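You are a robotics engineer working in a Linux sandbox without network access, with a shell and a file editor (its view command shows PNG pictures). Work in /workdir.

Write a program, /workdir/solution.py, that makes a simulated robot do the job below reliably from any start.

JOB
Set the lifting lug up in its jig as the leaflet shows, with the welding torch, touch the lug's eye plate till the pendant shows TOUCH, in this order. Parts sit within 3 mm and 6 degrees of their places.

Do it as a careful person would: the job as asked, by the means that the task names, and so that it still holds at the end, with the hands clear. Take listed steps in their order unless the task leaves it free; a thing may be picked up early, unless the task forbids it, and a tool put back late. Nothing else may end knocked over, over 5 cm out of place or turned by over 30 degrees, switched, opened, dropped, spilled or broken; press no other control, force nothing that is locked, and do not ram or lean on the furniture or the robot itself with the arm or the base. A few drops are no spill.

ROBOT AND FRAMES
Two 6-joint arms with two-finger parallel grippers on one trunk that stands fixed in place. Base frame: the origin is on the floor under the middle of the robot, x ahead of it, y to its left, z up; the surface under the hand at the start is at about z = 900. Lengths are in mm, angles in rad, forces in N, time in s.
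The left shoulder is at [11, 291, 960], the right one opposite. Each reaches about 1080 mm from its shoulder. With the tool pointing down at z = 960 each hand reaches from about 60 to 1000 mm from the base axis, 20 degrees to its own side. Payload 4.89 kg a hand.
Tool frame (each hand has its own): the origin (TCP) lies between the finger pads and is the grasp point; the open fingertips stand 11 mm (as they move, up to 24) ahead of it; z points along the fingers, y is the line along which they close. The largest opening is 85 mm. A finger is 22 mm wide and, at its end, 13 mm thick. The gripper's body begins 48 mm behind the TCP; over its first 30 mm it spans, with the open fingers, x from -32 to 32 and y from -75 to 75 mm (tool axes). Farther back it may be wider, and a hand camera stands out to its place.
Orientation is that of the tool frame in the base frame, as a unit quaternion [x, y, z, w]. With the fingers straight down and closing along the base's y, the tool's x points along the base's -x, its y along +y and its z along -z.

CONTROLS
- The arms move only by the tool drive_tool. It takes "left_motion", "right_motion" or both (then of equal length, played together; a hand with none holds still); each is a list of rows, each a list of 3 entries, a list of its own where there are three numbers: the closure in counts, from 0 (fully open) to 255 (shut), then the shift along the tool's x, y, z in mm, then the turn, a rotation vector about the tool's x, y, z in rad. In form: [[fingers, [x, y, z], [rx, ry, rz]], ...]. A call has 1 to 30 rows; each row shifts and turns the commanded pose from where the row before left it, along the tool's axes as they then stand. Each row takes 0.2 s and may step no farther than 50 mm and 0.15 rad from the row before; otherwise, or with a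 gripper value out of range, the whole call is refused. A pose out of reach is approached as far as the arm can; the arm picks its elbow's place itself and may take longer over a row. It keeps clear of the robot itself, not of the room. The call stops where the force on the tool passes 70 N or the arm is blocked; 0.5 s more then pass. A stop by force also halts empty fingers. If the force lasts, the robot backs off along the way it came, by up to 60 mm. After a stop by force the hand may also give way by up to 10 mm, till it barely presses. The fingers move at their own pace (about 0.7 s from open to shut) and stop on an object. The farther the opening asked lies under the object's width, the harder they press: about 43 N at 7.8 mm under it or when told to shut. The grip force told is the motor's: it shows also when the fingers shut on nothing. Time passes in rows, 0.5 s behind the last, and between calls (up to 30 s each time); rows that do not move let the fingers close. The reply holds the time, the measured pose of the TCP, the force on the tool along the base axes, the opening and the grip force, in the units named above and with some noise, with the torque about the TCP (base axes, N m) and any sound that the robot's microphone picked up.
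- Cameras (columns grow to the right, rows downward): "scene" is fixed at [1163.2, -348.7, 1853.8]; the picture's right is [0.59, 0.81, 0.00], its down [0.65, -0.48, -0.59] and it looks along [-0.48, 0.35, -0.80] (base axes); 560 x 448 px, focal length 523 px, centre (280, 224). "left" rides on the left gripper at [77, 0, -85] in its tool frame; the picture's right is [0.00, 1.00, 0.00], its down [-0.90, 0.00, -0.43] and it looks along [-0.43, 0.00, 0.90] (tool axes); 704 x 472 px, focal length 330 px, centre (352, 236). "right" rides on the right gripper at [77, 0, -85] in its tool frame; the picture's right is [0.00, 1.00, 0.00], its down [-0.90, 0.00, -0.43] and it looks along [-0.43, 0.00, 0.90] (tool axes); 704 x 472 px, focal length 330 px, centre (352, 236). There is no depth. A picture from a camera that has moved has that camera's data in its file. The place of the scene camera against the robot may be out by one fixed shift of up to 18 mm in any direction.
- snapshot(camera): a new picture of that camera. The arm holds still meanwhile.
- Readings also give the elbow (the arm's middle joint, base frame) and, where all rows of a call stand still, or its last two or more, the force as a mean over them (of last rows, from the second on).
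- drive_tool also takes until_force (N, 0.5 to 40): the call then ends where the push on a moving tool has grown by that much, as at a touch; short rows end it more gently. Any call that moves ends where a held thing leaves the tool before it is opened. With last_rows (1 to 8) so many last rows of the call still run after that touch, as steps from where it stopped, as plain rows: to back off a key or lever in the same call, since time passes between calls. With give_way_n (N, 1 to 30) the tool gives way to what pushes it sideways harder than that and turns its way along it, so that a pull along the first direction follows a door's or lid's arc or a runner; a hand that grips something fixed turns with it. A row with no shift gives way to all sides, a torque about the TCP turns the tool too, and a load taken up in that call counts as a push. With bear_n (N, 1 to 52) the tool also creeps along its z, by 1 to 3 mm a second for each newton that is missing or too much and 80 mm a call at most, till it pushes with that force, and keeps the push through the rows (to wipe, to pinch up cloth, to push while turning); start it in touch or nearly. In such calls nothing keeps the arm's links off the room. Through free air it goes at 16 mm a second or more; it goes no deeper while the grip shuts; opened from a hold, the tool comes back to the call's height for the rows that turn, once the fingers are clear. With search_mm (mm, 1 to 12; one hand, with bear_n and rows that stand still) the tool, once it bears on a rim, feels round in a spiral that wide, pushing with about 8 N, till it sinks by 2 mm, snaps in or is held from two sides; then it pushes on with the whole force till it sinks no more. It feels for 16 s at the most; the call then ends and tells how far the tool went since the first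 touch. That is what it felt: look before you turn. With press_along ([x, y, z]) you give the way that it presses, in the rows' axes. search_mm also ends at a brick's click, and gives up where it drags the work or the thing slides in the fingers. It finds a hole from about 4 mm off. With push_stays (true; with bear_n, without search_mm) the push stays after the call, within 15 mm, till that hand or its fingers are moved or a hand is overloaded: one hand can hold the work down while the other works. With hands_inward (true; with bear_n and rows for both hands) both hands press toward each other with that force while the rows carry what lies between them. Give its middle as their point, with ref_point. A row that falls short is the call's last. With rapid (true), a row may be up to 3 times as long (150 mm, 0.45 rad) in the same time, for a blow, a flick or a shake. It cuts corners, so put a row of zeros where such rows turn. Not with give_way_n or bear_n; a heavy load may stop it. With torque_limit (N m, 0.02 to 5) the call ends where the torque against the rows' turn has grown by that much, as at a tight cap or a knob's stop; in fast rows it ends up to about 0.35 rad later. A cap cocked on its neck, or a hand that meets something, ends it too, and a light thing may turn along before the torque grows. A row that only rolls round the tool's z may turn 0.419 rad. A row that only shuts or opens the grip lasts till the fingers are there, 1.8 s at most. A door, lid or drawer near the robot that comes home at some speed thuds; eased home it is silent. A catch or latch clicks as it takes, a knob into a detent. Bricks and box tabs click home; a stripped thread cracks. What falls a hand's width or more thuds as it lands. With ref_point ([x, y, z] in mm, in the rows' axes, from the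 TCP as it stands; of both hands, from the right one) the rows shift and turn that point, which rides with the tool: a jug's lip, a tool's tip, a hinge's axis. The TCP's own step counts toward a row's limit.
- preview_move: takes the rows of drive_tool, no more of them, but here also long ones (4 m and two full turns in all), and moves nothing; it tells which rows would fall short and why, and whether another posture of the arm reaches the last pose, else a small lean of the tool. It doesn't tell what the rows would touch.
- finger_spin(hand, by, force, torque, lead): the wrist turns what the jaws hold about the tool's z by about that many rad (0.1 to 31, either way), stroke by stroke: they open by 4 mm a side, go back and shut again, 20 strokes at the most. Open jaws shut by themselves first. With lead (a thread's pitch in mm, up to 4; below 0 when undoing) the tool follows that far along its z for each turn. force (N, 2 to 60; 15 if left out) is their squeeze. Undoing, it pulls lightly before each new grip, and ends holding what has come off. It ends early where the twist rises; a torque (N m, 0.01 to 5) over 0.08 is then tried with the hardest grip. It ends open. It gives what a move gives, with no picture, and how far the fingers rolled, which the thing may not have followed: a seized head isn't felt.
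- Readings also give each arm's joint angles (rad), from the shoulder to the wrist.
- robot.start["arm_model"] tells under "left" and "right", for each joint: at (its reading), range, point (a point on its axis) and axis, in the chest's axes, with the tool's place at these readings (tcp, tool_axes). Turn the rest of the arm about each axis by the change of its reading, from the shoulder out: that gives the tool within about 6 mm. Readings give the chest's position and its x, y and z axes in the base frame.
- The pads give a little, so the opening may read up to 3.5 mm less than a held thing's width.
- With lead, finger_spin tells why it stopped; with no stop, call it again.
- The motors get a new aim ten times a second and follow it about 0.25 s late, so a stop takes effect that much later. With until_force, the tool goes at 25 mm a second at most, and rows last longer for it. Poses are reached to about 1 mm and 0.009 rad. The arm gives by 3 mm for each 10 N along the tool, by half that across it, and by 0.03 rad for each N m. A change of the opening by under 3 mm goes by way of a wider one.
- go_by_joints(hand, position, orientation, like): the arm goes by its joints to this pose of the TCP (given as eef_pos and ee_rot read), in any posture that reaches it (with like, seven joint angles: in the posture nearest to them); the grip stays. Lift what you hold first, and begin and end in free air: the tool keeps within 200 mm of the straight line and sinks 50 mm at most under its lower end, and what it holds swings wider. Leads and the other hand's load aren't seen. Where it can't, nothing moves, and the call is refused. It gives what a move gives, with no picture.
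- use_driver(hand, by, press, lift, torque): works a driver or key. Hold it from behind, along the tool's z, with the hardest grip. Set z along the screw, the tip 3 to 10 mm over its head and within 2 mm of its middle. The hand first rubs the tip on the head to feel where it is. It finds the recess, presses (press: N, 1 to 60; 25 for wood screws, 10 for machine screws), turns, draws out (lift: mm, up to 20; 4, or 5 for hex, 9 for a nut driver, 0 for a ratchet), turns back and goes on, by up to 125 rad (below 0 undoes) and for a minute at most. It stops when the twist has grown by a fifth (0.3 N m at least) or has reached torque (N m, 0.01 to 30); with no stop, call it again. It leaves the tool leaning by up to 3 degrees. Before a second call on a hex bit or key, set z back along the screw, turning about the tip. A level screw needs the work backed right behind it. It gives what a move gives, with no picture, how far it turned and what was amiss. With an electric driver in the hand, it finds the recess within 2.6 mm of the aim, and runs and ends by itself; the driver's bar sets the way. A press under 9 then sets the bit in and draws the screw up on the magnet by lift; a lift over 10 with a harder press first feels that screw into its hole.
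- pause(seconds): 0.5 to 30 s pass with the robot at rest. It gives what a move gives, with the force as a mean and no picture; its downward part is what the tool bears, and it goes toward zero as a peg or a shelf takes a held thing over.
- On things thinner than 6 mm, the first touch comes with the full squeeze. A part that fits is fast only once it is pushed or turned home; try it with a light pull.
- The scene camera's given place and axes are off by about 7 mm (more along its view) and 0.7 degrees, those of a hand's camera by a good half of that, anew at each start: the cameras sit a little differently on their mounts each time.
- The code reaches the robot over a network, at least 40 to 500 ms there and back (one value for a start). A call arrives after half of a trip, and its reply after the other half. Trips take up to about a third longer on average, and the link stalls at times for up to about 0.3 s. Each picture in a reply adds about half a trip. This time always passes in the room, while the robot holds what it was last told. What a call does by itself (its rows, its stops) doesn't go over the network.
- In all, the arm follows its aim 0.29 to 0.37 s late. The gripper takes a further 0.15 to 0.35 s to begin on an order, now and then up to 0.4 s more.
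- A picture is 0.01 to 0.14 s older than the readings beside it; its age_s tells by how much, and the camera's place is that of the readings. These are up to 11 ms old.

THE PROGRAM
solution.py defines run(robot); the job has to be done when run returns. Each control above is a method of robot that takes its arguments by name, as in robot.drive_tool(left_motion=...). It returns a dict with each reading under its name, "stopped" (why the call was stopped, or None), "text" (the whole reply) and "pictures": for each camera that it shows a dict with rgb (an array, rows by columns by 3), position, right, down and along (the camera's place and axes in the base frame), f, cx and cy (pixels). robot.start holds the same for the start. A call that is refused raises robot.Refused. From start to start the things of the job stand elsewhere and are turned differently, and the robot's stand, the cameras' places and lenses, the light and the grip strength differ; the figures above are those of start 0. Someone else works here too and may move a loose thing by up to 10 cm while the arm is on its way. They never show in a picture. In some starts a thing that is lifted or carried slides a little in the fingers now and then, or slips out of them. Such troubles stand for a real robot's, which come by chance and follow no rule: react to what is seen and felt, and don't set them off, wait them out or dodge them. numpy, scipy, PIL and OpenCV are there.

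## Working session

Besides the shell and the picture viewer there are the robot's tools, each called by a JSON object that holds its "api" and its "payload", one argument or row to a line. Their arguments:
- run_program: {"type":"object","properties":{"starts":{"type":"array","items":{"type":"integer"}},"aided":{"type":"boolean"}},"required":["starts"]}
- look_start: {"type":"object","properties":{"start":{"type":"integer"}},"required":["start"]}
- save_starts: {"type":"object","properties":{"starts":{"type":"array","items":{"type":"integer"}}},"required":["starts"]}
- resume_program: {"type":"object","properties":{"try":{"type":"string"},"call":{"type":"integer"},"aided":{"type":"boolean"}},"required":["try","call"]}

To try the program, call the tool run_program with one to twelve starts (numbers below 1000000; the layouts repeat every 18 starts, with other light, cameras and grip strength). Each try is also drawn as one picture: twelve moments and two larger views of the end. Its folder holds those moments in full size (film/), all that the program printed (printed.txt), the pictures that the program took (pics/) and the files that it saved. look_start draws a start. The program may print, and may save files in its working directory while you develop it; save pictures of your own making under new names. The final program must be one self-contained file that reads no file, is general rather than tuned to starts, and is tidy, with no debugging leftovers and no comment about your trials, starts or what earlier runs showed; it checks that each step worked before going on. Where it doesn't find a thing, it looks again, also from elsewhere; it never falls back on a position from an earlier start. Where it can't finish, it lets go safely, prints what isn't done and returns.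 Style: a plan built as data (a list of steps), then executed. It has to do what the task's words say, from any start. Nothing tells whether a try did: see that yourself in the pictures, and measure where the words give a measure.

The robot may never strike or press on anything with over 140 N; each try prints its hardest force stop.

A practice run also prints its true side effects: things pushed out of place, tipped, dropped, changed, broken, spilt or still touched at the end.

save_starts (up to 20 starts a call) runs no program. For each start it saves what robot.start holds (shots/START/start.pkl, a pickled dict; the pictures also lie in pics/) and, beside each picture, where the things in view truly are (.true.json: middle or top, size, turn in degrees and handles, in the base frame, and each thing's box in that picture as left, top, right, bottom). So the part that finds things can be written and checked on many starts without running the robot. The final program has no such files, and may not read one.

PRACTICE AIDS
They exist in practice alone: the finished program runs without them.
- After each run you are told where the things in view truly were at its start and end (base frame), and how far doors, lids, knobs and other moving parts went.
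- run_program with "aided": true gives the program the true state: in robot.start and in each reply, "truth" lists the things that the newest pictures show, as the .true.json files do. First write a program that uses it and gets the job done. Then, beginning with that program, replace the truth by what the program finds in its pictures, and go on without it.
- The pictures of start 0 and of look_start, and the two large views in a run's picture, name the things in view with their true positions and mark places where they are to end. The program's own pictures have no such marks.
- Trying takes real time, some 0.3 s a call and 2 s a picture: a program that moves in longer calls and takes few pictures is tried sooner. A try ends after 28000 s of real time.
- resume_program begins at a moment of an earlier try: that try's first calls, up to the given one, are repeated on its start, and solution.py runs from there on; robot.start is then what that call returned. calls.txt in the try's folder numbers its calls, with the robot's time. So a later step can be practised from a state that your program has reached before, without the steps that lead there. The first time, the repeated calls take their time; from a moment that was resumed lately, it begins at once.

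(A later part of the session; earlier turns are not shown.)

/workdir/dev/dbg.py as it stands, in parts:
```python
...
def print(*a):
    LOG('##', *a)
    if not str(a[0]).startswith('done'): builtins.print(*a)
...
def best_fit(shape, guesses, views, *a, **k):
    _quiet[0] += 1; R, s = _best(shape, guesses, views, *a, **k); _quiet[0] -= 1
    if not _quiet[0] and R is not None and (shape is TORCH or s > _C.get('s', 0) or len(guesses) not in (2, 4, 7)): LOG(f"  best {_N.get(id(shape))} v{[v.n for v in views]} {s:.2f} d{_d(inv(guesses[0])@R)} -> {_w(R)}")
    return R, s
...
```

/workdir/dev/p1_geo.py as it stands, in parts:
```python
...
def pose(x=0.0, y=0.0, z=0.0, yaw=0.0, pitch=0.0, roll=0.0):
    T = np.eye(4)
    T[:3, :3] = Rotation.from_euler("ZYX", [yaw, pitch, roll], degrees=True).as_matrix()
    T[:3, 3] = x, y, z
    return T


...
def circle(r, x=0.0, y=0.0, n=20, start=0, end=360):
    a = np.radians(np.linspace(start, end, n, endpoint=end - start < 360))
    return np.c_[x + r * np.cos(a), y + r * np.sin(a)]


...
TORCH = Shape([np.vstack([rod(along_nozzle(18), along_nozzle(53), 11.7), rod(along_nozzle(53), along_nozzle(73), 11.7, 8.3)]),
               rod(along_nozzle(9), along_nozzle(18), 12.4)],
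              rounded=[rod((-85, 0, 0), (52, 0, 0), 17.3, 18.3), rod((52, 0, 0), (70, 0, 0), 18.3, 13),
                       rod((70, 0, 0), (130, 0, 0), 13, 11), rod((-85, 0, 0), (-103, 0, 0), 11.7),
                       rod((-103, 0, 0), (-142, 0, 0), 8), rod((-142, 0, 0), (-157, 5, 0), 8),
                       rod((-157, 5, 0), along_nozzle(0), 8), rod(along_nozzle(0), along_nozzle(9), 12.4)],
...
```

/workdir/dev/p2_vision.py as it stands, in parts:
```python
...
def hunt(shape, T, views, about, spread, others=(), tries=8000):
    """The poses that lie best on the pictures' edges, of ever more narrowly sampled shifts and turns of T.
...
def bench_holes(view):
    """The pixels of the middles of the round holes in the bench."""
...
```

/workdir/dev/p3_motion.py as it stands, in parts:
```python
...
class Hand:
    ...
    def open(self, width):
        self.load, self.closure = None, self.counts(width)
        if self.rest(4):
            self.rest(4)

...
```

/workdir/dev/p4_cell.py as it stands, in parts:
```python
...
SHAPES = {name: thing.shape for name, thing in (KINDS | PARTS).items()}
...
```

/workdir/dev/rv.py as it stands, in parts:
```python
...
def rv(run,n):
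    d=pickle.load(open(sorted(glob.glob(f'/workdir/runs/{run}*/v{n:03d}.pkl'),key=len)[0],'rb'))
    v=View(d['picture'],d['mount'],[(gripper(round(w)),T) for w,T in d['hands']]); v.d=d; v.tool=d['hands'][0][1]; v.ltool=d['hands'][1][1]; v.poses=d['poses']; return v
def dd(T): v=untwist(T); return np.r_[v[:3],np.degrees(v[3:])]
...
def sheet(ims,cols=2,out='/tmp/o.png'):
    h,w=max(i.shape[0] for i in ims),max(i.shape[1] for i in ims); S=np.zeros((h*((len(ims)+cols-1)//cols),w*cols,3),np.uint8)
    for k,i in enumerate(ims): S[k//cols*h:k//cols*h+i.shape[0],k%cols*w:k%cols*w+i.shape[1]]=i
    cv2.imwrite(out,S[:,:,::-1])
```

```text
truly, parts that move: arc enable button slides from 0 (shut) to 2 (open) mm: -0 at the start, -0 to -0 on the way, -0 at the end; clear button slides from 0 (shut) to 2 (open) mm: -0 at the start, -0 to -0 on the way, -0 at the end; gas test button slides from 0 (shut) to 2 (open) mm: -0 at the start, -0 to -0 on the way, -0 at the end; voltage trim knob turns from -90 (shut) to 90 (open) degrees: -0 at the start, -0 to -0 on the way, -0 at the end; wire jog button slides from 0 (shut) to 2 (open) mm: -0 at the start, -0 to -0 on the way, -0 at the end; pendant power switch turns from -12 (shut) to 12 (open) degrees: 12 at the start, 12 to 12 on the way, 12 at the end; jog direction switch turns from -12 (shut) to 12 (open) degrees: -12 at the start, -12 to -12 on the way, -12 at the end; emergency stop button slides from 0 (shut) to 5 (open) mm: 0 at the start, 0 to 0 on the way, 0 at the end
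trouble (stand the eye plate in the long slot): staged drop
trouble (stand the eye plate in the long slot): the thing slipped out of the fingers
trouble (stand the eye plate in the long slot): the eye plate is no longer where it was
trouble (stand a gusset between the eye plate and the post): the thing slipped out of the fingers
trouble (stand a gusset on the other side): staged drop
trouble (stand a gusset on the other side): the thing slipped out of the fingers
calls 439 pics 119 real 1473 cpu 183

start 1203: the program ran to its end; ended at 1518 s after 492 calls; force stops 0; side effects: none; picture: runs/034_start1203/film.png
truly, at the start (base frame, mm): lug jig middle [437.0, 101.0, 946.0], turned 177.0 degrees; slotted pad middle [427.0, -94.0, 920.0], turned -90.0 degrees; eye plate middle [483.0, -205.0, 949.0], turned -90.0 degrees; gusset middle [483.0, -52.0, 929.0], turned 0.0 degrees; gusset middle [483.0, -112.0, 929.0], turned 0.0 degrees; locating pin middle [411.0, -215.0, 930.0], turned -90.0 degrees; welding torch middle [804.0, 188.0, 917.0], turned 118.0 degrees; arc enable button middle [582.0, -224.0, 961.0], slid to -0.0 (shut 0.0, open 2.0); voltage trim knob middle [622.0, -214.0, 971.0], turned to -0.0 degrees (shut -90.0, open 90.0); clear button middle [583.0, -259.0, 963.0], slid to -0.0 (shut 0.0, open 2.0); gas test button middle [585.0, -294.0, 961.0], slid to -0.0 (shut 0.0, open 2.0); pendant power switch middle [662.0, -214.0, 964.0], turned to 12.0 degrees (shut -12.0, open 12.0); wire jog button middle [586.0, -329.0, 961.0], slid to -0.0 (shut 0.0, open 2.0); jog direction switch middle [627.0, -331.0, 964.0], turned to -12.0 degrees (shut -12.0, open 12.0); control pendant middle [631.0, -275.0, 933.0], turned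 -88.0 degrees; emergency stop button middle [662.0, -329.0, 979.0], slid to 0.0 (shut 0.0, open 5.0)
truly, at the end (base frame, mm): lug jig middle [437.0, 101.0, 946.0], turned 177.0 degrees; slotted pad middle [438.0, 111.0, 920.0], turned -3.0 degrees; eye plate middle [438.0, 111.0, 955.0], turned -3.0 degrees; gusset middle [427.0, 76.0, 927.0], turned 3.0 degrees; gusset middle [438.0, 96.0, 936.0], turned -93.0 degrees; locating pin middle [411.0, -215.0, 930.0], turned -90.0 degrees; welding torch middle [804.0, 188.0, 917.0], turned 118.0 degrees; clear button middle [583.0, -259.0, 963.0], slid to -0.0 (shut 0.0, open 2.0); arc enable button middle [582.0, -224.0, 961.0], slid to -0.0 (shut 0.0, open 2.0); gas test button middle [585.0, -294.0, 961.0], slid to -0.0 (shut 0.0, open 2.0); wire jog button middle [586.0, -329.0, 961.0], slid to -0.0 (shut 0.0, open 2.0); voltage trim knob middle [622.0, -214.0, 971.0], turned to -0.0 degrees (shut -90.0, open 90.0); parts board middle [435.0, -150.0, 915.0], turned -90.0 degrees; jog direction switch middle [627.0, -331.0, 964.0], turned to -12.0 degrees (shut -12.0, open 12.0); emergency stop button middle [662.0, -329.0, 979.0], slid to 0.0 (shut 0.0, open 5.0); control pendant middle [631.0, -275.0, 933.0], turned -88.0 degrees
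truly, parts that move: arc enable button slides from 0 (shut) to 2 (open) mm: -0 at the start, -0 to -0 on the way, -0 at the end; voltage trim knob turns from -90 (shut) to 90 (open) degrees: -0 at the start, -0 to -0 on the way, -0 at the end; clear button slides from 0 (shut) to 2 (open) mm: -0 at the start, -0 to -0 on the way, -0 at the end; gas test button slides from 0 (shut) to 2 (open) mm: -0 at the start, -0 to -0 on the way, -0 at the end; pendant power switch turns from -12 (shut) to 12 (open) degrees: 12 at the start, 12 to 12 on the way, 12 at the end; wire jog button slides from 0 (shut) to 2 (open) mm: -0 at the start, -0 to -0 on the way, -0 at the end; jog direction switch turns from -12 (shut) to 12 (open) degrees: -12 at the start, -12 to -12 on the way, -12 at the end; emergency stop button slides from 0 (shut) to 5 (open) mm: 0 at the start, 0 to 0 on the way, 0 at the end
trouble (set the pad on the dowels): staged drop
trouble (stand a gusset on the other side): staged drop
trouble (stand a gusset on the other side): the outer gusset lies so that it cannot be taken
trouble (stand a gusset on the other side): the outer gusset lies so that it cannot be taken
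trouble (stand a gusset on the other side): the outer gusset lies so that it cannot be taken
trouble (stand a gusset on the other side): the outer gusset lies so that it cannot be taken
trouble (stand a gusset on the other side): the outer gusset lies so that it cannot be taken
trouble (stand a gusset on the other side): the right hand did not catch hold
trouble (stand a gusset on the other side): the right hand did not catch hold
trouble (stand a gusset on the other side): the outer gusset lies so that it cannot be taken
trouble (stand a gusset on the other side): the outer gusset lies so that it cannot be taken
trouble (stand a gusset on the other side): the outer gusset lies so that it cannot be taken
trouble (stand a gusset on the other side): the outer gusset lies so that it cannot be taken
not done: stand a gusset on the other side
calls 492 pics 176 real 2053 cpu 360

start 1204: the program ran to its end; ended at 1336 s after 517 calls; force stops 0; side effects: trim knob was changed; picture: runs/034_start1204/film.png
truly, at the start (base frame, mm): lug jig middle [425.0, 4.0, 946.0], turned 88.0 degrees; slotted pad middle [352.0, -150.0, 918.0], turned -75.0 degrees; eye plate middle [483.0, -305.0, 949.0], turned -90.0 degrees; gusset middle [483.0, -152.0, 929.0], turned 0.0 degrees; gusset middle [483.0, -212.0, 929.0], turned 0.0 degrees; locating pin middle [411.0, -315.0, 930.0], turned -90.0 degrees; welding torch middle [804.0, 88.0, 917.0], turned 118.0 degrees; arc enable button middle [582.0, -324.0, 961.0], slid to -0.0 (shut 0.0, open 2.0); voltage trim knob middle [622.0, -314.0, 971.0], turned to -0.0 degrees (shut -90.0, open 90.0); clear button middle [583.0, -359.0, 963.0], slid to -0.0 (shut 0.0, open 2.0); leaflet middle [435.0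, 355.0, 1033.0], turned -90.0 degrees; gas test button middle [585.0, -394.0, 961.0], slid to -0.0 (shut 0.0, open 2.0); pendant power switch middle [662.0, -314.0, 964.0], turned to 12.0 degrees (shut -12.0, open 12.0); wire jog button middle [586.0, -429.0, 961.0], slid to -0.0 (shut 0.0, open 2.0); parts board middle [435.0, -250.0, 915.0], turned -90.0 degrees; jog direction switch middle [627.0, -431.0, 964.0], turned to -12.0 degrees (shut -12.0, open 12.0)
truly, at the end (base frame, mm): lug jig middle [425.0, 4.0, 946.0], turned 88.0 degrees; slotted pad middle [435.0, 4.0, 920.0], turned 88.0 degrees; eye plate middle [435.0, 4.0, 955.0], turned 88.0 degrees; gusset middle [481.0, -152.0, 929.0], turned 0.0 degrees; gusset middle [420.0, 4.0, 936.0], turned 178.0 degrees; locating pin middle [411.0, -314.0, 930.0], turned -90.0 degrees; welding torch middle [804.0, 88.0, 917.0], turned 118.0 degrees; steel base plate middle [591.0, 153.0, 905.0], turned -90.0 degrees; upright steel tab middle [632.0, 145.0, 929.0], turned -90.0 degrees; parts board middle [434.0, -249.0, 915.0], turned -90.0 degrees; red welding magnet middle [680.0, 182.0, 943.0], turned 0.0 degrees; short stop pin middle [579.0, 270.0, 910.0], turned -90.0 degrees; leaflet middle [435.0, 355.0, 1033.0], turned -90.0 degrees; torch nozzle middle [737.0, -54.0, 917.0], turned 118.0 degrees; voltage trim knob middle [623.0, -314.0, 971.0], turned to -50.5 degrees (shut -90.0, open 90.0); torch trigger middle [814.0, 91.0, 917.0], turned to -0.0 degrees (shut 0.0, open 9.0)
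truly, parts that move: arc enable button slides from 0 (shut) to 2 (open) mm: -0 at the start, -0 to -0 on the way, -0 at the end; voltage trim knob turns from -90 (shut) to 90 (open) degrees: -0 at the start, -51.2 to -0 on the way, -50.5 at the end; clear button slides from 0 (shut) to 2 (open) mm: -0 at the start, -0 to -0 on the way, -0 at the end; gas test button slides from 0 (shut) to 2 (open) mm: -0 at the start, -0 to -0 on the way, -0 at the end; pendant power switch turns from -12 (shut) to 12 (open) degrees: 12 at the start, 12 to 12 on the way, 12 at the end; wire jog button slides from 0 (shut) to 2 (open) mm: -0 at the start, -0 to -0 on the way, -0 at the end; jog direction switch turns from -12 (shut) to 12 (open) degrees: -12 at the start, -12 to -12 on the way, -12 at the end; emergency stop button slides from 0 (shut) to 5 (open) mm: 0 at the start, 0 to 0 on the way, 0 at the end
trouble (stand the eye plate in the long slot): staged drop
trouble (stand the eye plate in the long slot): the thing slipped out of the fingers
trouble (stand a gusset between the eye plate and the post): the thing slipped out of the fingers
trouble (stand a gusset between the eye plate and the post): staged drop
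trouble (stand a gusset between the eye plate and the post): the inner gusset is no longer where it was
trouble (stand a gusset between the eye plate and the post): the thing slipped out of the fingers
calls 517 pics 127 real 1887 cpu 265

start 1206: the program ran to its end; ended at 873 s after 340 calls; force stops 0; side effects: none; picture: runs/034_start1206/film.png
truly, at the start (base frame, mm): lug jig middle [435.0, 15.0, 946.0], turned -90.0 degrees; slotted pad middle [390.0, -227.0, 918.0], turned -76.0 degrees; eye plate middle [483.0, -305.0, 949.0], turned -90.0 degrees; gusset middle [483.0, -152.0, 929.0], turned 0.0 degrees; gusset middle [483.0, -212.0, 929.0], turned 0.0 degrees; locating pin middle [411.0, -315.0, 930.0], turned -90.0 degrees; welding torch middle [804.0, 88.0, 917.0], turned 118.0 degrees; clear button middle [583.0, -359.0, 963.0], slid to -0.0 (shut 0.0, open 2.0); gas test button middle [585.0, -394.0, 961.0], slid to -0.0 (shut 0.0, open 2.0); wire jog button middle [586.0, -429.0, 961.0], slid to -0.0 (shut 0.0, open 2.0); arc enable button middle [582.0, -324.0, 961.0], slid to -0.0 (shut 0.0, open 2.0); voltage trim knob middle [622.0, -314.0, 971.0], turned to -0.0 degrees (shut -90.0, open 90.0); jog direction switch middle [627.0, -431.0, 964.0], turned to -12.0 degrees (shut -12.0, open 12.0); emergency stop button middle [662.0, -429.0, 979.0], slid to 0.0 (shut 0.0, open 5.0); pendant power switch middle [662.0, -314.0, 964.0], turned to 12.0 degrees (shut -12.0, open 12.0); control pendant middle [631.0, -375.0, 933.0], turned -88.0 degrees
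truly, at the end (base frame, mm): lug jig middle [437.0, 15.0, 946.0], turned -90.0 degrees; slotted pad middle [426.0, 15.0, 920.0], turned 90.0 degrees; eye plate middle [426.0, 15.0, 955.0], turned -90.0 degrees; gusset middle [411.0, 15.0, 936.0], turned 180.0 degrees; gusset middle [441.0, 15.0, 936.0], turned 1.0 degrees; locating pin middle [411.0, -314.0, 930.0], turned -90.0 degrees; welding torch middle [804.0, 88.0, 917.0], turned 118.0 degrees; steel base plate middle [591.0, 153.0, 905.0], turned -90.0 degrees; upright steel tab middle [632.0, 145.0, 929.0], turned -90.0 degrees; red welding magnet middle [680.0, 182.0, 943.0], turned 0.0 degrees; short stop pin middle [579.0, 270.0, 910.0], turned -90.0 degrees; parts board middle [435.0, -250.0, 915.0], turned -90.0 degrees; leaflet middle [433.0, 354.0, 1033.0], turned -89.0 degrees; torch nozzle middle [737.0, -54.0, 917.0], turned 118.0 degrees; arc enable button middle [582.0, -324.0, 961.0], slid to -0.0 (shut 0.0, open 2.0); voltage trim knob middle [622.0, -314.0, 971.0], turned to -0.0 degrees (shut -90.0, open 90.0)
truly, parts that move: clear button slides from 0 (shut) to 2 (open) mm: -0 at the start, -0 to -0 on the way, -0 at the end; gas test button slides from 0 (shut) to 2 (open) mm: -0 at the start, -0 to -0 on the way, -0 at the end; wire jog button slides from 0 (shut) to 2 (open) mm: -0 at the start, -0 to -0 on the way, -0 at the end; arc enable button slides from 0 (shut) to 2 (open) mm: -0 at the start, -0 to -0 on the way, -0 at the end; voltage trim knob turns from -90 (shut) to 90 (open) degrees: -0 at the start, -0 to -0 on the way, -0 at the end; jog direction switch turns from -12 (shut) to 12 (open) degrees: -12 at the start, -12 to -12 on the way, -12 at the end; emergency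 stop button slides from 0 (shut) to 5 (open) mm: 0 at the start, 0 to 0 on the way, 0 at the end; pendant power switch turns from -12 (shut) to 12 (open) degrees: 12 at the start, 12 to 12 on the way, 12 at the end
trouble (stand the eye plate in the long slot): staged drop
trouble (stand a gusset on the other side): the thing slipped out of the fingers
trouble (stand a gusset on the other side): the thing slipped out of the fingers
calls 340 pics 84 real 1299 cpu 200

start 2001: the program ran to its end; ended at 1138 s after 406 calls; force stops 0; side effects: none; picture: runs/034_start2001/film.png
truly, at the start (base frame, mm): lug jig middle [535.0, 115.0, 946.0], turned -90.0 degrees; slotted pad middle [456.0, -146.0, 912.0], turned -179.0 degrees; eye plate middle [583.0, -205.0, 949.0], turned -90.0 degrees; gusset middle [583.0, -52.0, 929.0], turned 0.0 degrees; gusset middle [583.0, -112.0, 929.0], turned 0.0 degrees; locating pin middle [511.0, -215.0, 930.0], turned -90.0 degrees; welding torch middle [904.0, 188.0, 917.0], turned 118.0 degrees; arc enable button middle [682.0, -224.0, 961.0], slid to -0.0 (shut 0.0, open 2.0); clear button middle [683.0, -259.0, 963.0], slid to -0.0 (shut 0.0, open 2.0); gas test button middle [685.0, -294.0, 961.0], slid to -0.0 (shut 0.0, open 2.0); parts board middle [535.0, -150.0, 915.0], turned -90.0 degrees; voltage trim knob middle [722.0, -214.0, 971.0], turned to -0.0 degrees (shut -90.0, open 90.0); wire jog button middle [686.0, -329.0, 961.0], slid to -0.0 (shut 0.0, open 2.0); jog direction switch middle [727.0, -331.0, 964.0], turned to -12.0 degrees (shut -12.0, open 12.0); pendant power switch middle [762.0, -214.0, 964.0], turned to 12.0 degrees (shut -12.0, open 12.0); control pendant middle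 [731.0, -275.0, 933.0], turned -88.0 degrees
truly, at the end (base frame, mm): lug jig middle [535.0, 115.0, 946.0], turned -90.0 degrees; slotted pad middle [525.0, 115.0, 920.0], turned 90.0 degrees; eye plate middle [525.0, 115.0, 955.0], turned -90.0 degrees; gusset middle [510.0, 115.0, 936.0], turned 180.0 degrees; gusset middle [541.0, 115.0, 936.0], turned 0.0 degrees; locating pin middle [548.0, 115.0, 972.0], turned -90.0 degrees; welding torch middle [896.0, 180.0, 917.0], turned 110.0 degrees; parts board middle [535.0, -150.0, 915.0], turned -90.0 degrees; clear button middle [683.0, -259.0, 963.0], slid to -0.0 (shut 0.0, open 2.0); arc enable button middle [682.0, -224.0, 961.0], slid to -0.0 (shut 0.0, open 2.0); gas test button middle [685.0, -294.0, 961.0], slid to -0.0 (shut 0.0, open 2.0); wire jog button middle [686.0, -329.0, 961.0], slid to -0.0 (shut 0.0, open 2.0); voltage trim knob middle [722.0, -214.0, 971.0], turned to -0.0 degrees (shut -90.0, open 90.0); leaflet middle [534.0, 456.0, 1033.0], turned -90.0 degrees; jog direction switch middle [727.0, -331.0, 964.0], turned to -12.0 degrees (shut -12.0, open 12.0)
truly, parts that move: arc enable button slides from 0 (shut) to 2 (open) mm: -0 at the start, -0 to -0 on the way, -0 at the end; clear button slides from 0 (shut) to 2 (open) mm: -0 at the start, -0 to -0 on the way, -0 at the end; gas test button slides from 0 (shut) to 2 (open) mm: -0 at the start, -0 to -0 on the way, -0 at the end; voltage trim knob turns from -90 (shut) to 90 (open) degrees: -0 at the start, -0 to -0 on the way, -0 at the end; wire jog button slides from 0 (shut) to 2 (open) mm: -0 at the start, -0 to -0 on the way, -0 at the end; jog direction switch turns from -12 (shut) to 12 (open) degrees: -12 at the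 start, -12 to -12 on the way, -12 at the end; pendant power switch turns from -12 (shut) to 12 (open) degrees: 12 at the start, 12 to 12 on the way, 12 at the end; emergency stop button slides from 0 (shut) to 5 (open) mm: 0 at the start, 0 to 0 on the way, 0 at the end
trouble (take the torch): the right hand did not catch hold
trouble (take the torch): staged drop
trouble (take the torch): the right hand did not catch hold
trouble (put the torch back): the right hand did not catch hold
trouble (put the torch back): the right hand did not catch hold
trouble (put the torch back): the right hand did not catch hold
trouble (put the torch back): the thing slipped out of the fingers
calls 406 pics 101 real 1707 cpu 144

start 2003: the program did not end by itself; ended at 609 s after 231 calls; force stops 0; side effects: none; picture: runs/034_start2003/film.png
truly, at the start (base frame, mm): lug jig middle [585.0, 65.0, 946.0], turned -90.0 degrees; slotted pad middle [523.0, -143.0, 920.0], turned 137.0 degrees; eye plate middle [633.0, -255.0, 949.0], turned -90.0 degrees; gusset middle [633.0, -102.0, 929.0], turned 0.0 degrees; gusset middle [633.0, -162.0, 929.0], turned 0.0 degrees; locating pin middle [561.0, -265.0, 930.0], turned -90.0 degrees; welding torch middle [954.0, 138.0, 917.0], turned 118.0 degrees; leaflet middle [585.0, 405.0, 1033.0], turned -90.0 degrees; parts board middle [585.0, -200.0, 915.0], turned -90.0 degrees; arc enable button middle [732.0, -274.0, 961.0], slid to -0.0 (shut 0.0, open 2.0); steel base plate middle [741.0, 203.0, 905.0], turned -90.0 degrees; clear button middle [733.0, -309.0, 963.0], slid to -0.0 (shut 0.0, open 2.0); gas test button middle [735.0, -344.0, 961.0], slid to -0.0 (shut 0.0, open 2.0); short stop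 pin middle [729.0, 320.0, 910.0], turned -90.0 degrees; upright steel tab middle [782.0, 195.0, 929.0], turned -90.0 degrees; wire jog button middle [736.0, -379.0, 961.0], slid to -0.0 (shut 0.0, open 2.0)
truly, at the end (base frame, mm): lug jig middle [585.0, 65.0, 946.0], turned -90.0 degrees; slotted pad middle [575.0, 65.0, 920.0], turned 90.0 degrees; eye plate middle [575.0, 65.0, 955.0], turned 90.0 degrees; gusset middle [590.0, 65.0, 936.0], turned 0.0 degrees; locating pin middle [598.0, 65.0, 972.0], turned -90.0 degrees; welding torch middle [745.0, 138.0, 1041.0], turned 79.0 degrees; torch trigger middle [754.0, 135.0, 1043.0], turned to -0.0 degrees (shut 0.0, open 9.0); torch nozzle middle [605.0, 67.0, 1049.0], turned 79.0 degrees; upright steel tab middle [782.0, 195.0, 929.0], turned -90.0 degrees; red welding magnet middle [830.0, 232.0, 943.0], turned 0.0 degrees; steel base plate middle [741.0, 203.0, 905.0], turned -90.0 degrees; short stop pin middle [729.0, 320.0, 910.0], turned -90.0 degrees; welding pliers middle [940.0, 480.0, 1007.0], turned -13.0 degrees; pliers handle middle [970.0, 472.0, 1025.0], turned to 0.1 degrees (shut 0.0, open 24.0); leaflet middle [585.0, 405.0, 1033.0], turned -90.0 degrees; parts board middle [585.0, -200.0, 915.0], turned -90.0 degrees
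truly, parts that move: arc enable button slides from 0 (shut) to 2 (open) mm: -0 at the start, -0 to -0 on the way, -0 at the end; clear button slides from 0 (shut) to 2 (open) mm: -0 at the start, -0 to -0 on the way, -0 at the end; gas test button slides from 0 (shut) to 2 (open) mm: -0 at the start, -0 to -0 on the way, -0 at the end; wire jog button slides from 0 (shut) to 2 (open) mm: -0 at the start, -0 to -0 on the way, -0 at the end; voltage trim knob turns from -90 (shut) to 90 (open) degrees: -0 at the start, -0 to -0 on the way, -0 at the end; jog direction switch turns from -12 (shut) to 12 (open) degrees: -12 at the start, -12 to -12 on the way, -12 at the end; pendant power switch turns from -12 (shut) to 12 (open) degrees: 12 at the start, 12 to 12 on the way, 12 at the end; emergency stop button slides from 0 (shut) to 5 (open) mm: 0 at the start, 0 to 0 on the way, 0 at the end
trouble (take the torch): the holes of the bench were not seen
trouble (take the torch): the holes of the bench were not seen
```

```bash
cd /workdir; tail -22 runs/034_start2003/log.txt | cut -c1-180; cat runs/034_start2003/printed.txt | tail -5 | cut -c1-200; for s in 231 233 239 240 1201 2001 2003; do echo "== $s $(grep 'push_pin' runs/034_start$s/log.txt | cut -c13-40 | tr '\n' '|') $(grep 'fit PIN' runs/034_start$s/log.txt | tail -3 | sed 's/.*\] 0/0/; s/->.*//' | cut -c1-18 | tr '\n' '|')"; grep "'until_force': 2.5" runs/034_start$s/log.txt | tail -1 | cut -c1-150; done
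```

```text
 look 54 right call 208
  fit TORCH v[54] 0.73 d[-0.3  0.4  0.   0.1  0.1  0. ] -> [999.5 178.9 917.6] y73.0 t0.1
  settle: [-0.4  0.6 -1.   0.1 -0.   0.2]
 c211 t553.3 r [936.1  20.2 930.6] y-142.3 t30.3 F[-0.4 -0.5 -1. ] w40.2 {'until_force': 5}  
  shut: w18.5 F[1.  3.2 2.2]
 look 55 left call 216
 look 56 right call 217
  best TORCH v[55, 56] 0.74 d[ -0.3  -0.4  -6.8 -10.8   2.3   0.6] -> [ 748.5   99.4 1046.1] y31.6 t30.3
  measure_torch: right tip [ 515.3   44.3 1107.7] hold [-117.1   85.2   89.8    1.7   27.8  -37.6] F[10.7  2.9 -8.6] M[-0.3 -0.5 -0.5]
 look 57 left call 219
  best TORCH v[55, 56, 57] 0.71 d[-0.2 -0.1 -3.1 -1.5  1.3  0. ] -> [ 748.2   97.4 1043.6] y31.0 t32.2
  measure_torch: right tip [ 515.3   44.4 1107.8] hold [-115.8   84.5   92.5    3.5   28.6  -38. ] F[11.5  3.  -8.8] M[-0.3 -0.9 -0.9]
 c220 t579.2 l [ 765.1  109.3 1039.6] y-151.3 t36.0 F[-0.8 -0.1 -0.2] w85.2 {'until_force': 6}  
  shut: w34.3 F[ 1.7 -1.   0.3]
 look 58 right call 224
 look 59 left call 225
  best TORCH v[58, 59] 0.71 d[  0.8  -0.3  -3.6  -1.8 -11.6  -0.4] -> [ 750.2   97.3 1035.8] y35.5 t26.0
  measure_torch: left tip [ 515.6   21.2 1055.7] hold [ 18.8  -0.1  10.    2.  -16.6   0.3] F[10.8  1.6 -3.5] M[ 2.   0.3 -0.4]
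## touch call 225 t587.4 cpu92
  choose_touch: [ 35.8   0.  -24. ] tip [575.   64.9 994. ] n [  0.4   0.  100. ]
 look 60 right call 229
 look 61 right call 231
trouble (take the torch): the holes of the bench were not seen
trouble (take the torch): the holes of the bench were not seen
== 231 None end 0.0 gap -3.0 (30s)| 0.80 d[-0.3 -0.4 -|0.62 d[ 0.3  0.2 -|0.81 d[-2.3  0.  -|
 c291 t741.9 r [447.8 123.3 986.3] y86.3 t30.0 F[ 0.2 -0.2 -3.5] w26.8 {'until_force': 2.5} stopped in row 10 (right hand): the force on the tool chan
== 233 None end 0.0 gap -3.7 (31s)| 0.84 d[ 0.6  0.3  |0.61 d[ 0.1  0.2 -|0.63 d[-0.9 -0.2  |
 c189 t459.1 r [478.9 122.8 988.4] y166.0 t0.4 F[-1.3  0.3 -1.7] w27.4 {'until_force': 2.5} stopped in row 11 (right hand): the force on the tool chan
== 239 None end 0.0 gap -4.4 (21s)|None end 0.0 gap -1.8| 0.71 d[ 0.4  0.9  |0.75 d[-1.   0.5 -|0.74 d[-1.   0.7 -|
 c297 t716.6 r [560.7  65.5 989. ] y180.0 t0.6 F[-0.8 -0.3  1. ] w27.8 {'until_force': 2.5} stopped in row 6 (right hand): the force on the tool chang
== 240 None end 0.0 gap -2.7 (22s)| 0.77 d[-0.6  0.3 -|0.77 d[-1.7 -0.  -|0.73 d[-1.7  0.1 -|
 c189 t471.4 r [567.3 156.5 987.6] y-153.9 t19.7 F[ 1.4 -0.8 -3.2] w27.7 {'until_force': 2.5} stopped in row 11 (right hand): the force on the tool ch
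== 1201 None end 2.0 gap 2.1 (13s)| 0.66 d[-1.4  0.1 -|0.71 d[-0.9 -0.4 -|0.72 d[-1.6 -0.3 -|
 c207 t505.7 r [484.7 -88.8 952.1] y-90.4 t39.0 F[-0.3  0.2  0.3] w22.7 {'until_force': 2.5}  
== 2001 None end 0.0 gap -2.2 (30s)| 0.73 d[-0.3 -0.3  |0.51 d[ 0.1  0.1 -|0.49 d[ 0.2  0.6 -|
 c172 t488.2 r [512.  114.2 987.7] y179.8 t0.4 F[-0.5  0.  -0.4] w27.6 {'until_force': 2.5} stopped in row 7 (right hand): the force on the tool chang
== 2003 None end 0.0 gap -2.6 (21s)| 0.70 d[ 0.3 -0.  -|0.76 d[-0.4  0.2  |0.74 d[-1.9  0.1 -|
 c162 t431.6 r [561.3  64.8 987.9] y179.8 t0.1 F[-1.3  0.4  0.7] w27.6 {'until_force': 2.5} stopped in row 10 (right hand): the force on the tool chan
```

```bash
cd /workdir; sed -n '/^## torch call/,$p' runs/034_start2001/log.txt | grep -v "^ look\|fit JIG\|fit PAD\|fit EYE\|GUSSET\|PIN\|PENDANT" | cut -c1-165 | head -80
```

```text
## torch call 183 t515.2 cpu77
  fit TORCH v[41, 42] 0.74 d[-0.4 -0.1  0.6  0.6  0.  -0.1] -> [949.6 228.7 917. ] y73.0 t0.4
  calibrate: 1 mount [-2.9 -0.7  1.4  0.2  0.  -0.2] level 899.3
  fit TORCH v[44] 0.72 d[ 0.4  0.5 -0.1  0.1 -0.   0.2] -> [949.3 229.2 916.9] y73.2 t0.3
 c200 t560.5 r [886.   71.7 931.6] y-142.1 t30.2 F[0.7 0.1 0. ] w40.0 {'until_force': 5}  
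  shut: w21.6 F[0.2 2.3 0.7]
## trouble (take the torch): the right hand did not catch hold
## torch call 206 t572.6 cpu80
  fit TORCH v[47, 48] 0.74 d[-1.3 -1.1  0.4  0.4 -0.2  0.1] -> [950.3 227.1 917.4] y73.1 t0.4
  calibrate: 2 mount [-3.1 -1.   1.3  0.2  0.  -0.2] level 899.3
  fit TORCH v[50] 0.73 d[ 0.3  0.5 -0.   0.1 -0.   0.1] -> [949.9 227.5 917.4] y73.2 t0.4
 c224 t618.5 r [886.6  66.8 930.1] y-142.1 t30.1 F[ 0.   0.8 -0.1] w40.0 {'until_force': 5}  
  settle: [-0.2 -1.  -0.3  0.1  0.1 -0. ]
  shut: w18.3 F[-1.7  2.4  1.1]
  best TORCH v[51, 52] 0.67 d[ 0.5  3.8 15.2 -6.5 -6.3  2.2] -> [ 698.7  162.2 1064.1] y35.6 t21.3
  measure_torch: right tip [ 464.6   90.3 1099.2] hold [-126.4   89.1   69.4   -5.4   20.8  -37.2] F[10.2  2.2 -7.9] M[ 0.4 -1.3 -1.1]
  best TORCH v[51, 52, 53] 0.65 d[ -2.7  -1.4 -29.1 -10.2  10.8   0.3] -> [ 696.7  149.1 1038. ] y31.6 t36.2
  measure_torch: right tip [ 464.4   90.4 1099.7] hold [-114.8   85.6   96.     7.9   27.8  -39.8] F[10.1  2.6 -7.6] M[ 0.5 -1.4 -1.5] (37s)
 c236 t656.1 l [ 712.   164.9 1033.9] y-150.9 t39.4 F[ 0.2  0.2 -0.1] w85.3 {'until_force': 6}  
  shut: w34.2 F[ 2.3 -1.6  0.9]
  best TORCH v[54, 55] 0.61 d[  2.6   2.3  -4.    0.3 -12.5  -0.1] -> [ 699.3  150.8 1028.3] y37.4 t28.0
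  measure_torch: left tip [ 467.6   65.8 1045.9] hold [ 17.6  -0.3  12.5   0.  -17.3   0.1] F[10.4  2.3 -3.8] M[ 2.3 -0.6 -2.1]
STAGED DROP torch left [ 699.3  150.8 1028.3]
## trouble (take the torch): staged drop
## torch call 242 t671.3 cpu93
  find TORCH v[58] []  0.1s
  find TORCH v[59] [0.63, 0.55, 0.43, 0.4, 0.39] [932.7 175.2 916.3] y58.8 t0.1 1.1s
  fit TORCH v[60, 61] 0.73 d[-0.2  1.2  0.3 -0.5  0.3  0.4] -> [931.6 175.6 916.6] y59.2 t0.6
  calibrate: 5 mount [-2.4  0.7  1.4  0.4 -0.  -0.2] level 899.3
  fit TORCH v[63] 0.67 d[ 0.  -0.3 -0.1  0.1 -0.1 -0.1] -> [931.8 175.5 916.5] y59.1 t0.6
  settle: [ 0.7  0.1 -0.9  0.2 -0.1  0.1]
 c262 t726.7 r [834.2  37.5 931.9] y-155.5 t30.2 F[ 0.3 -0.3 -0.2] w39.5 {'until_force': 5}  
  shut: w21.3 F[1.4 0.4 2.6]
## trouble (take the torch): the right hand did not catch hold
## torch call 266 t735.7 cpu98
  fit TORCH v[66, 67] 0.75 d[-1.3  0.4  0.   0.1  0.   1.3] -> [930.6 174.7 916.6] y60.5 t0.6
  calibrate: 6 mount [-2.4  0.7  1.4  0.4 -0.  -0.2] level 899.3
  fit TORCH v[69] 0.68 d[-0.2 -1.1 -0.1  0.1 -0.1 -0.3] -> [931.4 174.  916.6] y60.2 t0.5
 c283 t780.6 r [833.7  34.9 932.1] y-154.1 t29.9 F[-0.4 -0.9 -0.4] w39.8 {'until_force': 5}  
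  shut: w18.4 F[2.8 2.3 1.5]
  best TORCH v[70, 71] 0.57 d[-0.9 -2.7 -9.8 -8.2  2.6 -0.1] -> [ 697.4  144.  1041.9] y31.0 t28.5
  measure_torch: right tip [ 464.    93.4 1106.6] hold [-115.4   83.    93.    -0.7   29.3  -36.3] F[11.5  3.2 -7.8] M[ 0.1 -2.6 -2.7]
  best TORCH v[70, 71, 72] 0.56 d[ 0.   1.  -0.2  0.2  0.1  0.3] -> [ 696.8  144.6 1041.3] y31.2 t28.5
  measure_torch: right tip [ 463.9   93.3 1107. ] hold [-114.7   83.7   93.    -1.    29.4  -36.5] F[11.   2.4 -9.4] M[ 0.  -2.6 -2.3]
 c293 t809.5 l [ 713.3  157.5 1039.8] y-150.7 t33.0 F[ 0.4 -0.8  0.5] w84.9 {'until_force': 6}  
  shut: w34.2 F[ 2.3  0.4 -0.3]
  best TORCH v[73, 74] 0.54 d[  2.    1.2  -3.   -2.  -12.2  -0.1] -> [ 698.6  146.2 1034.1] y35.5 t20.9
  measure_torch: left tip [ 463.1   72.4 1051.1] hold [ 16.8   0.9  11.5   1.8 -17.5   0.1] F[ 9.6  2.4 -4. ] M[ 1.9 -0.5 -0.2]
## touch call 298 t819.2 cpu107
  choose_touch: [ 36.   0. -32.] tip [524.9 114.3 993.5] n [  0.1  -0.  100. ]
  best TORCH v[75, 76] 0.70 d[ 0.1 -1.8  3.   5.6 -2.8  0.4] -> [ 751.8  195.9 1056.3] y34.0 t26.4
  measure_torch: left tip [ 515.5  124.3 1041.5] hold [ 17.6  -0.8   8.6  -3.7 -20.3  -1.2] F[ 3.6  0.3 -8.4] M[2.7 4.1 4.3]
  best TORCH v[77, 78] 0.69 d[ 0.9 -0.5  1.   2.   2.8  0.4] -> [ 755.4  196.3 1052. ] y35.1 t30.0
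  measure_torch: left tip [ 522.1  118.4 1025.2] hold [ 17.1  -1.3   7.3  -5.7 -17.5  -2. ] F[ 2.6  1.5 -8.7] M[2.2 5.3 3.9]
  choose_touch: [ 35.1   3.3 -29.9] tip [524.9 122.7 991.8] n [ 0.1 38.3 92.4]
  best TORCH v[79, 80] 0.67 d[-0.6 -0.  -0.2  0.5  0.2  0.1] -> [ 758.8  206.1 1032.3] y35.0 t29.5
  measure_torch: left tip [ 525.2  128.7 1006.9] hold [ 17.6  -1.3   7.7  -6.2 -17.3  -2.2] F[ 2.2  1.4 -9.9] M[2.3 4.5 3.3]
  choose_touch: [ 35.    3.5 -29.3] tip [524.9 122.7 991.8] n [ 0.1 38.3 92.4]
 c318 t889.3 l [ 773.5  214.7 1022.3] y-156.6 t40.7 F[ 1.9  1.5 -9.1] w35.3 {'until_force': 3}  
  best TORCH v[81, 82] 0.65 d[ 0.7 -0.2 -0.4 -0.4 -0.4  0.2] -> [ 759.7  202.1 1021.9] y35.4 t30.0
  measure_torch: left tip [527.  122.7 994.4] hold [ 16.9  -1.5   7.9  -5.8 -17.8  -2.4] F[ 2.5  0.5 -8.8] M[2.1 4.3 3.6]
 c324 t905.5 l [ 772.   213.5 1018. ] y-156.6 t40.7 F[ 2.1  0.9 -8.9] w36.1 {'until_force': 3}  
  shows_touch: True tip in eye [-7.3  0.7 18.6] (11s)
## torch back call 330 t920.7 cpu122
  best TORCH v[84, 85, 86] 0.62 d[ 0.8  1.5 -5.2 -3.7 -0.5 -1.2] -> [ 697.4  146.5 1061.3] y34.2 t27.0
  measure_torch: left tip [ 462.5   77.5 1096.3] hold [ 14.6   0.6  12.5  -2.3 -18.2  -0.6] F[10.5  3.3 -9.9] M[ 2.8 -0.6  0.4]
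 c341 t953.9 r [ 555.2   69.7 1113.1] y-163.4 t38.7 F[-0.3  0.3  0.3] w60.2 {'until_force': 6}  
  shut: w21.3 F[ 2.7  1.4 -0.2]
## trouble (put the torch back): the right hand did not catch hold
## torch back call 344 t961.1 cpu126
  best TORCH v[87, 88, 89] 0.63 d[ 0.8 -0.2 -1.7 -2.  -1.9 -0.2] -> [ 697.2  145.4 1038.3] y36.0 t24.6
  measure_torch: left tip [ 464.1   70.5 1074.3] hold [ 13.4   0.5  13.9  -0.3 -20.2  -0. ] F[11.   1.9 -8. ] M[ 2.8 -2.7 -0.4]
 c356 t993.1 r [ 557.    64.9 1088.7] y-163.5 t36.5 F[ 0.9 -0.4  0.1] w60.1 {'until_force': 6}  
  shut: w21.1 F[ 2.8  1.6 -1.4]
## trouble (put the torch back): the right hand did not catch hold
## torch back call 359 t1000.5 cpu130
  best TORCH v[90, 91, 92] 0.62 d[-0.2  0.  -1.1  0.7 -1.2 -0.1] -> [ 697.1  143.9 1041.3] y36.1 t23.4
  measure_torch: left tip [ 464.8   70.2 1083.7] hold [ 13.2   0.5  15.   -1.  -21.4  -0.1] F[10.8  2.  -9.2] M[ 2.8 -3.5 -0.6]
  settle: [-0.9 -0.8 -0.  -0.2  0.2 -0.1]
 c371 t1032.3 r [ 557.9   62.9 1095.1] y-165.2 t34.2 F[ 1.1  0.1 -0.6] w60.5 {'until_force': 6}  
```

```bash
cd /workdir; for s in 2001 231; do grep -B7 -A3 "torch back): the thing slipped" runs/034_start$s/log.txt | cut -c1-210; done; grep -B12 -A8 "no free way" runs/034_start231/log.txt | cut -c1-170; sed -n '/^def along_nozzle/,/^WIRE/p' dev/p1_geo.py; tail -3 runs/034_start2003/calls.txt; cat > /tmp/a.py <<'E'
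exec(open('/workdir/dev/rv.py').read())
import resource
vs=[rv('034_start2003',n) for n in (60,61)]; v=vs[1]; H=v.ltool@v.d['load'][1][1]; t=time.time()
things=[(SHAPES[n],T) for n,T in v.poses.items()]
g=hunt(TORCH,H,vs,v.ltool@pose(z=10),(4,1.5,4,7,8,3)); T,s=best_fit(TORCH,[H,*g],vs,(15,15,15,10,6,6),things); print(s,dd(inv(H)@T),time.time()-t,resource.getrusage(0).ru_maxrss/1e3)
ims=[]
for n in range(40,55):
    v=rv('034_start2003',n)
    if v.d['side']=='left':
        h=bench_holes(v); im=v.rgb.copy(); [cv2.circle(im,np.int32(p),9,(0,255,0),1) for p in h]; ims.append(im); print(n,len(h))
sheet(ims[::2])
E
OMP_NUM_THREADS=1 python3 /tmp/a.py
```

```text
 look 95 left call 381
  best TORCH v[93, 94, 95] 0.63 d[ 0.3 -0.  -0.4 -0.3 -1.2  0. ] -> [ 697.2  143.8 1040.3] y36.2 t23.9
  measure_torch: left tip [ 465.1   69.3 1082.2] hold [ 12.8   0.5  15.3  -0.7 -22.5  -0. ] F[11.2  2.7 -9.7] M[ 3.3 -3.4  0. ]
  settle: [-0.2  0.  -1.1  0.1  0.2 -0. ]
 c385 t1069.8 r [ 559.3   62.1 1095.6] y-164.5 t34.6 F[ 0.6 -0.4  0.2] w59.9 {'until_force': 6}  
  shut: w18.5 F[ 2.3  2.8 -1. ]
 c391 t1092.7 r [869.7  70.9 954.2] y-144.4 t28.1 F[-1.7  0.5 -0.3] w0.0 {} stopped in row 11 (right hand): the held thing left the tool; the commanded pose is now the measured one 
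## trouble (put the torch back): the thing slipped out of the fingers
## torch back call 392 t1095.2 cpu139
 look 96 right call 395
  find TORCH v[96] [0.32, 0.3, 0.09, 0.0, 0.0] [779.9 245.2 916.1] y102.3 t0.1 0.6s
 look 84 left call 375
  best TORCH v[82, 83, 84] 0.75 d[ 0.9  1.  -2.2 -2.6  0.4 -0.9] -> [ 602.   152.3 1071.2] y34.4 t31.3
  measure_torch: left tip [ 368.3   80.3 1109.1] hold [ 17.9   1.1  11.   -2.1 -14.4  -0.4] F[  9.5   1.2 -10.3] M[ 3.1 -1.5 -0.2]
  settle: [-0.7 -0.   1.6 -0.  -0.1  0. ]
 c381 t982.0 r [ 460.7   76.1 1127.7] y-160.0 t41.8 F[ 0.4  0.  -1.1] w59.9 {'until_force': 6}  
  shut: w18.4 F[2.9 1.3 0.3]
 c387 t1005.7 r [783.7  75.1 951.1] y-142.4 t29.9 F[0.1 0.2 0.2] w0.0 {} stopped in row 14 (right hand): the held thing left the tool; the commanded pose is now the measured one 
## trouble (put the torch back): the thing slipped out of the fingers
## torch back call 388 t1008.7 cpu157
 look 85 right call 391
  find TORCH v[85] [0.6, 0.6, 0.47, 0.45, 0.38] [873.5 212.2 916. ] y61.5 t0.3 0.7s
  best PIN v[50, 51] 0.79 d[-0.2  0.   0.3  0.  -0.   0. ] -> [ 382.6 -213.9  928.9] y-0.1 t0.0
  choose_pin_grasp: 83.0 [-13.    0.   16.3   0.   -0.    0. ] roll -30
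 look 52 right call 244
  fit PIN v[52] 0.75 d[ 0.3 -0.2 -0.  -0.  -0.   0.1] -> [ 382.9 -214.1  928.8] y0.1 t0.0
 c247 t617.3 r [ 369.7 -214.8  948.7] y179.7 t0.3 F[ 1.4 -0.3  0. ] w40.0 {'until_force': 5}  
  shut: w27.6 F[ 0.6 -0.5  0.7]
 c255 t636.6 r [ 334.3 -247.7 1005.1] y180.0 t0.1 F[-0.2  0.  -1.5] w27.6 {'until_force': 10}  
  sidestep: [ 334.3 -247.7 1005.1] y180.0 t0.1
 c256 t642.2 r [ 298.2 -283.7 1005.7] y-180.0 t0.4 F[-0.5  0.5 -0.7] w27.6 {'until_force': 10}  
  sidestep: [ 298.2 -283.7 1005.7] y-180.0 t0.4
 c257 t648.0 r [ 264.1 -318.1 1005.4] y-180.0 t0.3 F[ 1.2  0.2 -1.2] w27.6 {'until_force': 10}  
  sidestep: [ 264.1 -318.1 1005.4] y-180.0 t0.3
## trouble (push the pin through the eye plate and the post): there is no free way for the right arm
## pin call 257 t648.0 cpu111
  stand_in_slot: False [ 277.  -318.1  989.6] y0.0 t30.1
  choose_spot: [606.8 -69.6 914. ] y-0.0 t4.4
 c259 t657.4 r [597.5 -61.5 932.2] y-180.0 t30.3 F[-0.1 -0.7 -0.5] w27.6 {'until_force': 3} stopped in row 19 (right hand): the force on the tool changed by as much as wa
 look 53 right call 264
 look 54 right call 266
 look 55 right call 269
  refine: v[53, 54, 55] 0.40 d[  0.6 -13.8  -5.6  -1.6   0.4   4.3] mid [637.5 -81.  909.8] (1s)
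def along_nozzle(s):
    return np.array([-175.6, 22.7, 0.0]) + s * unit(np.array([-1.0, 1.0, 0.0]))


# The torch lies along x from its handle, with the neck bent toward y.
WIRE_TIP = along_nozzle(82.3)
229 602.8 s snapshot
230 608.4 s drive_tool
231 608.6 s snapshot
0.7684485362879929 [-0.25  0.18  4.51  3.31 -2.46  0.44] 1.6631782054901123 220.612
43 1
48 2
53 4
```

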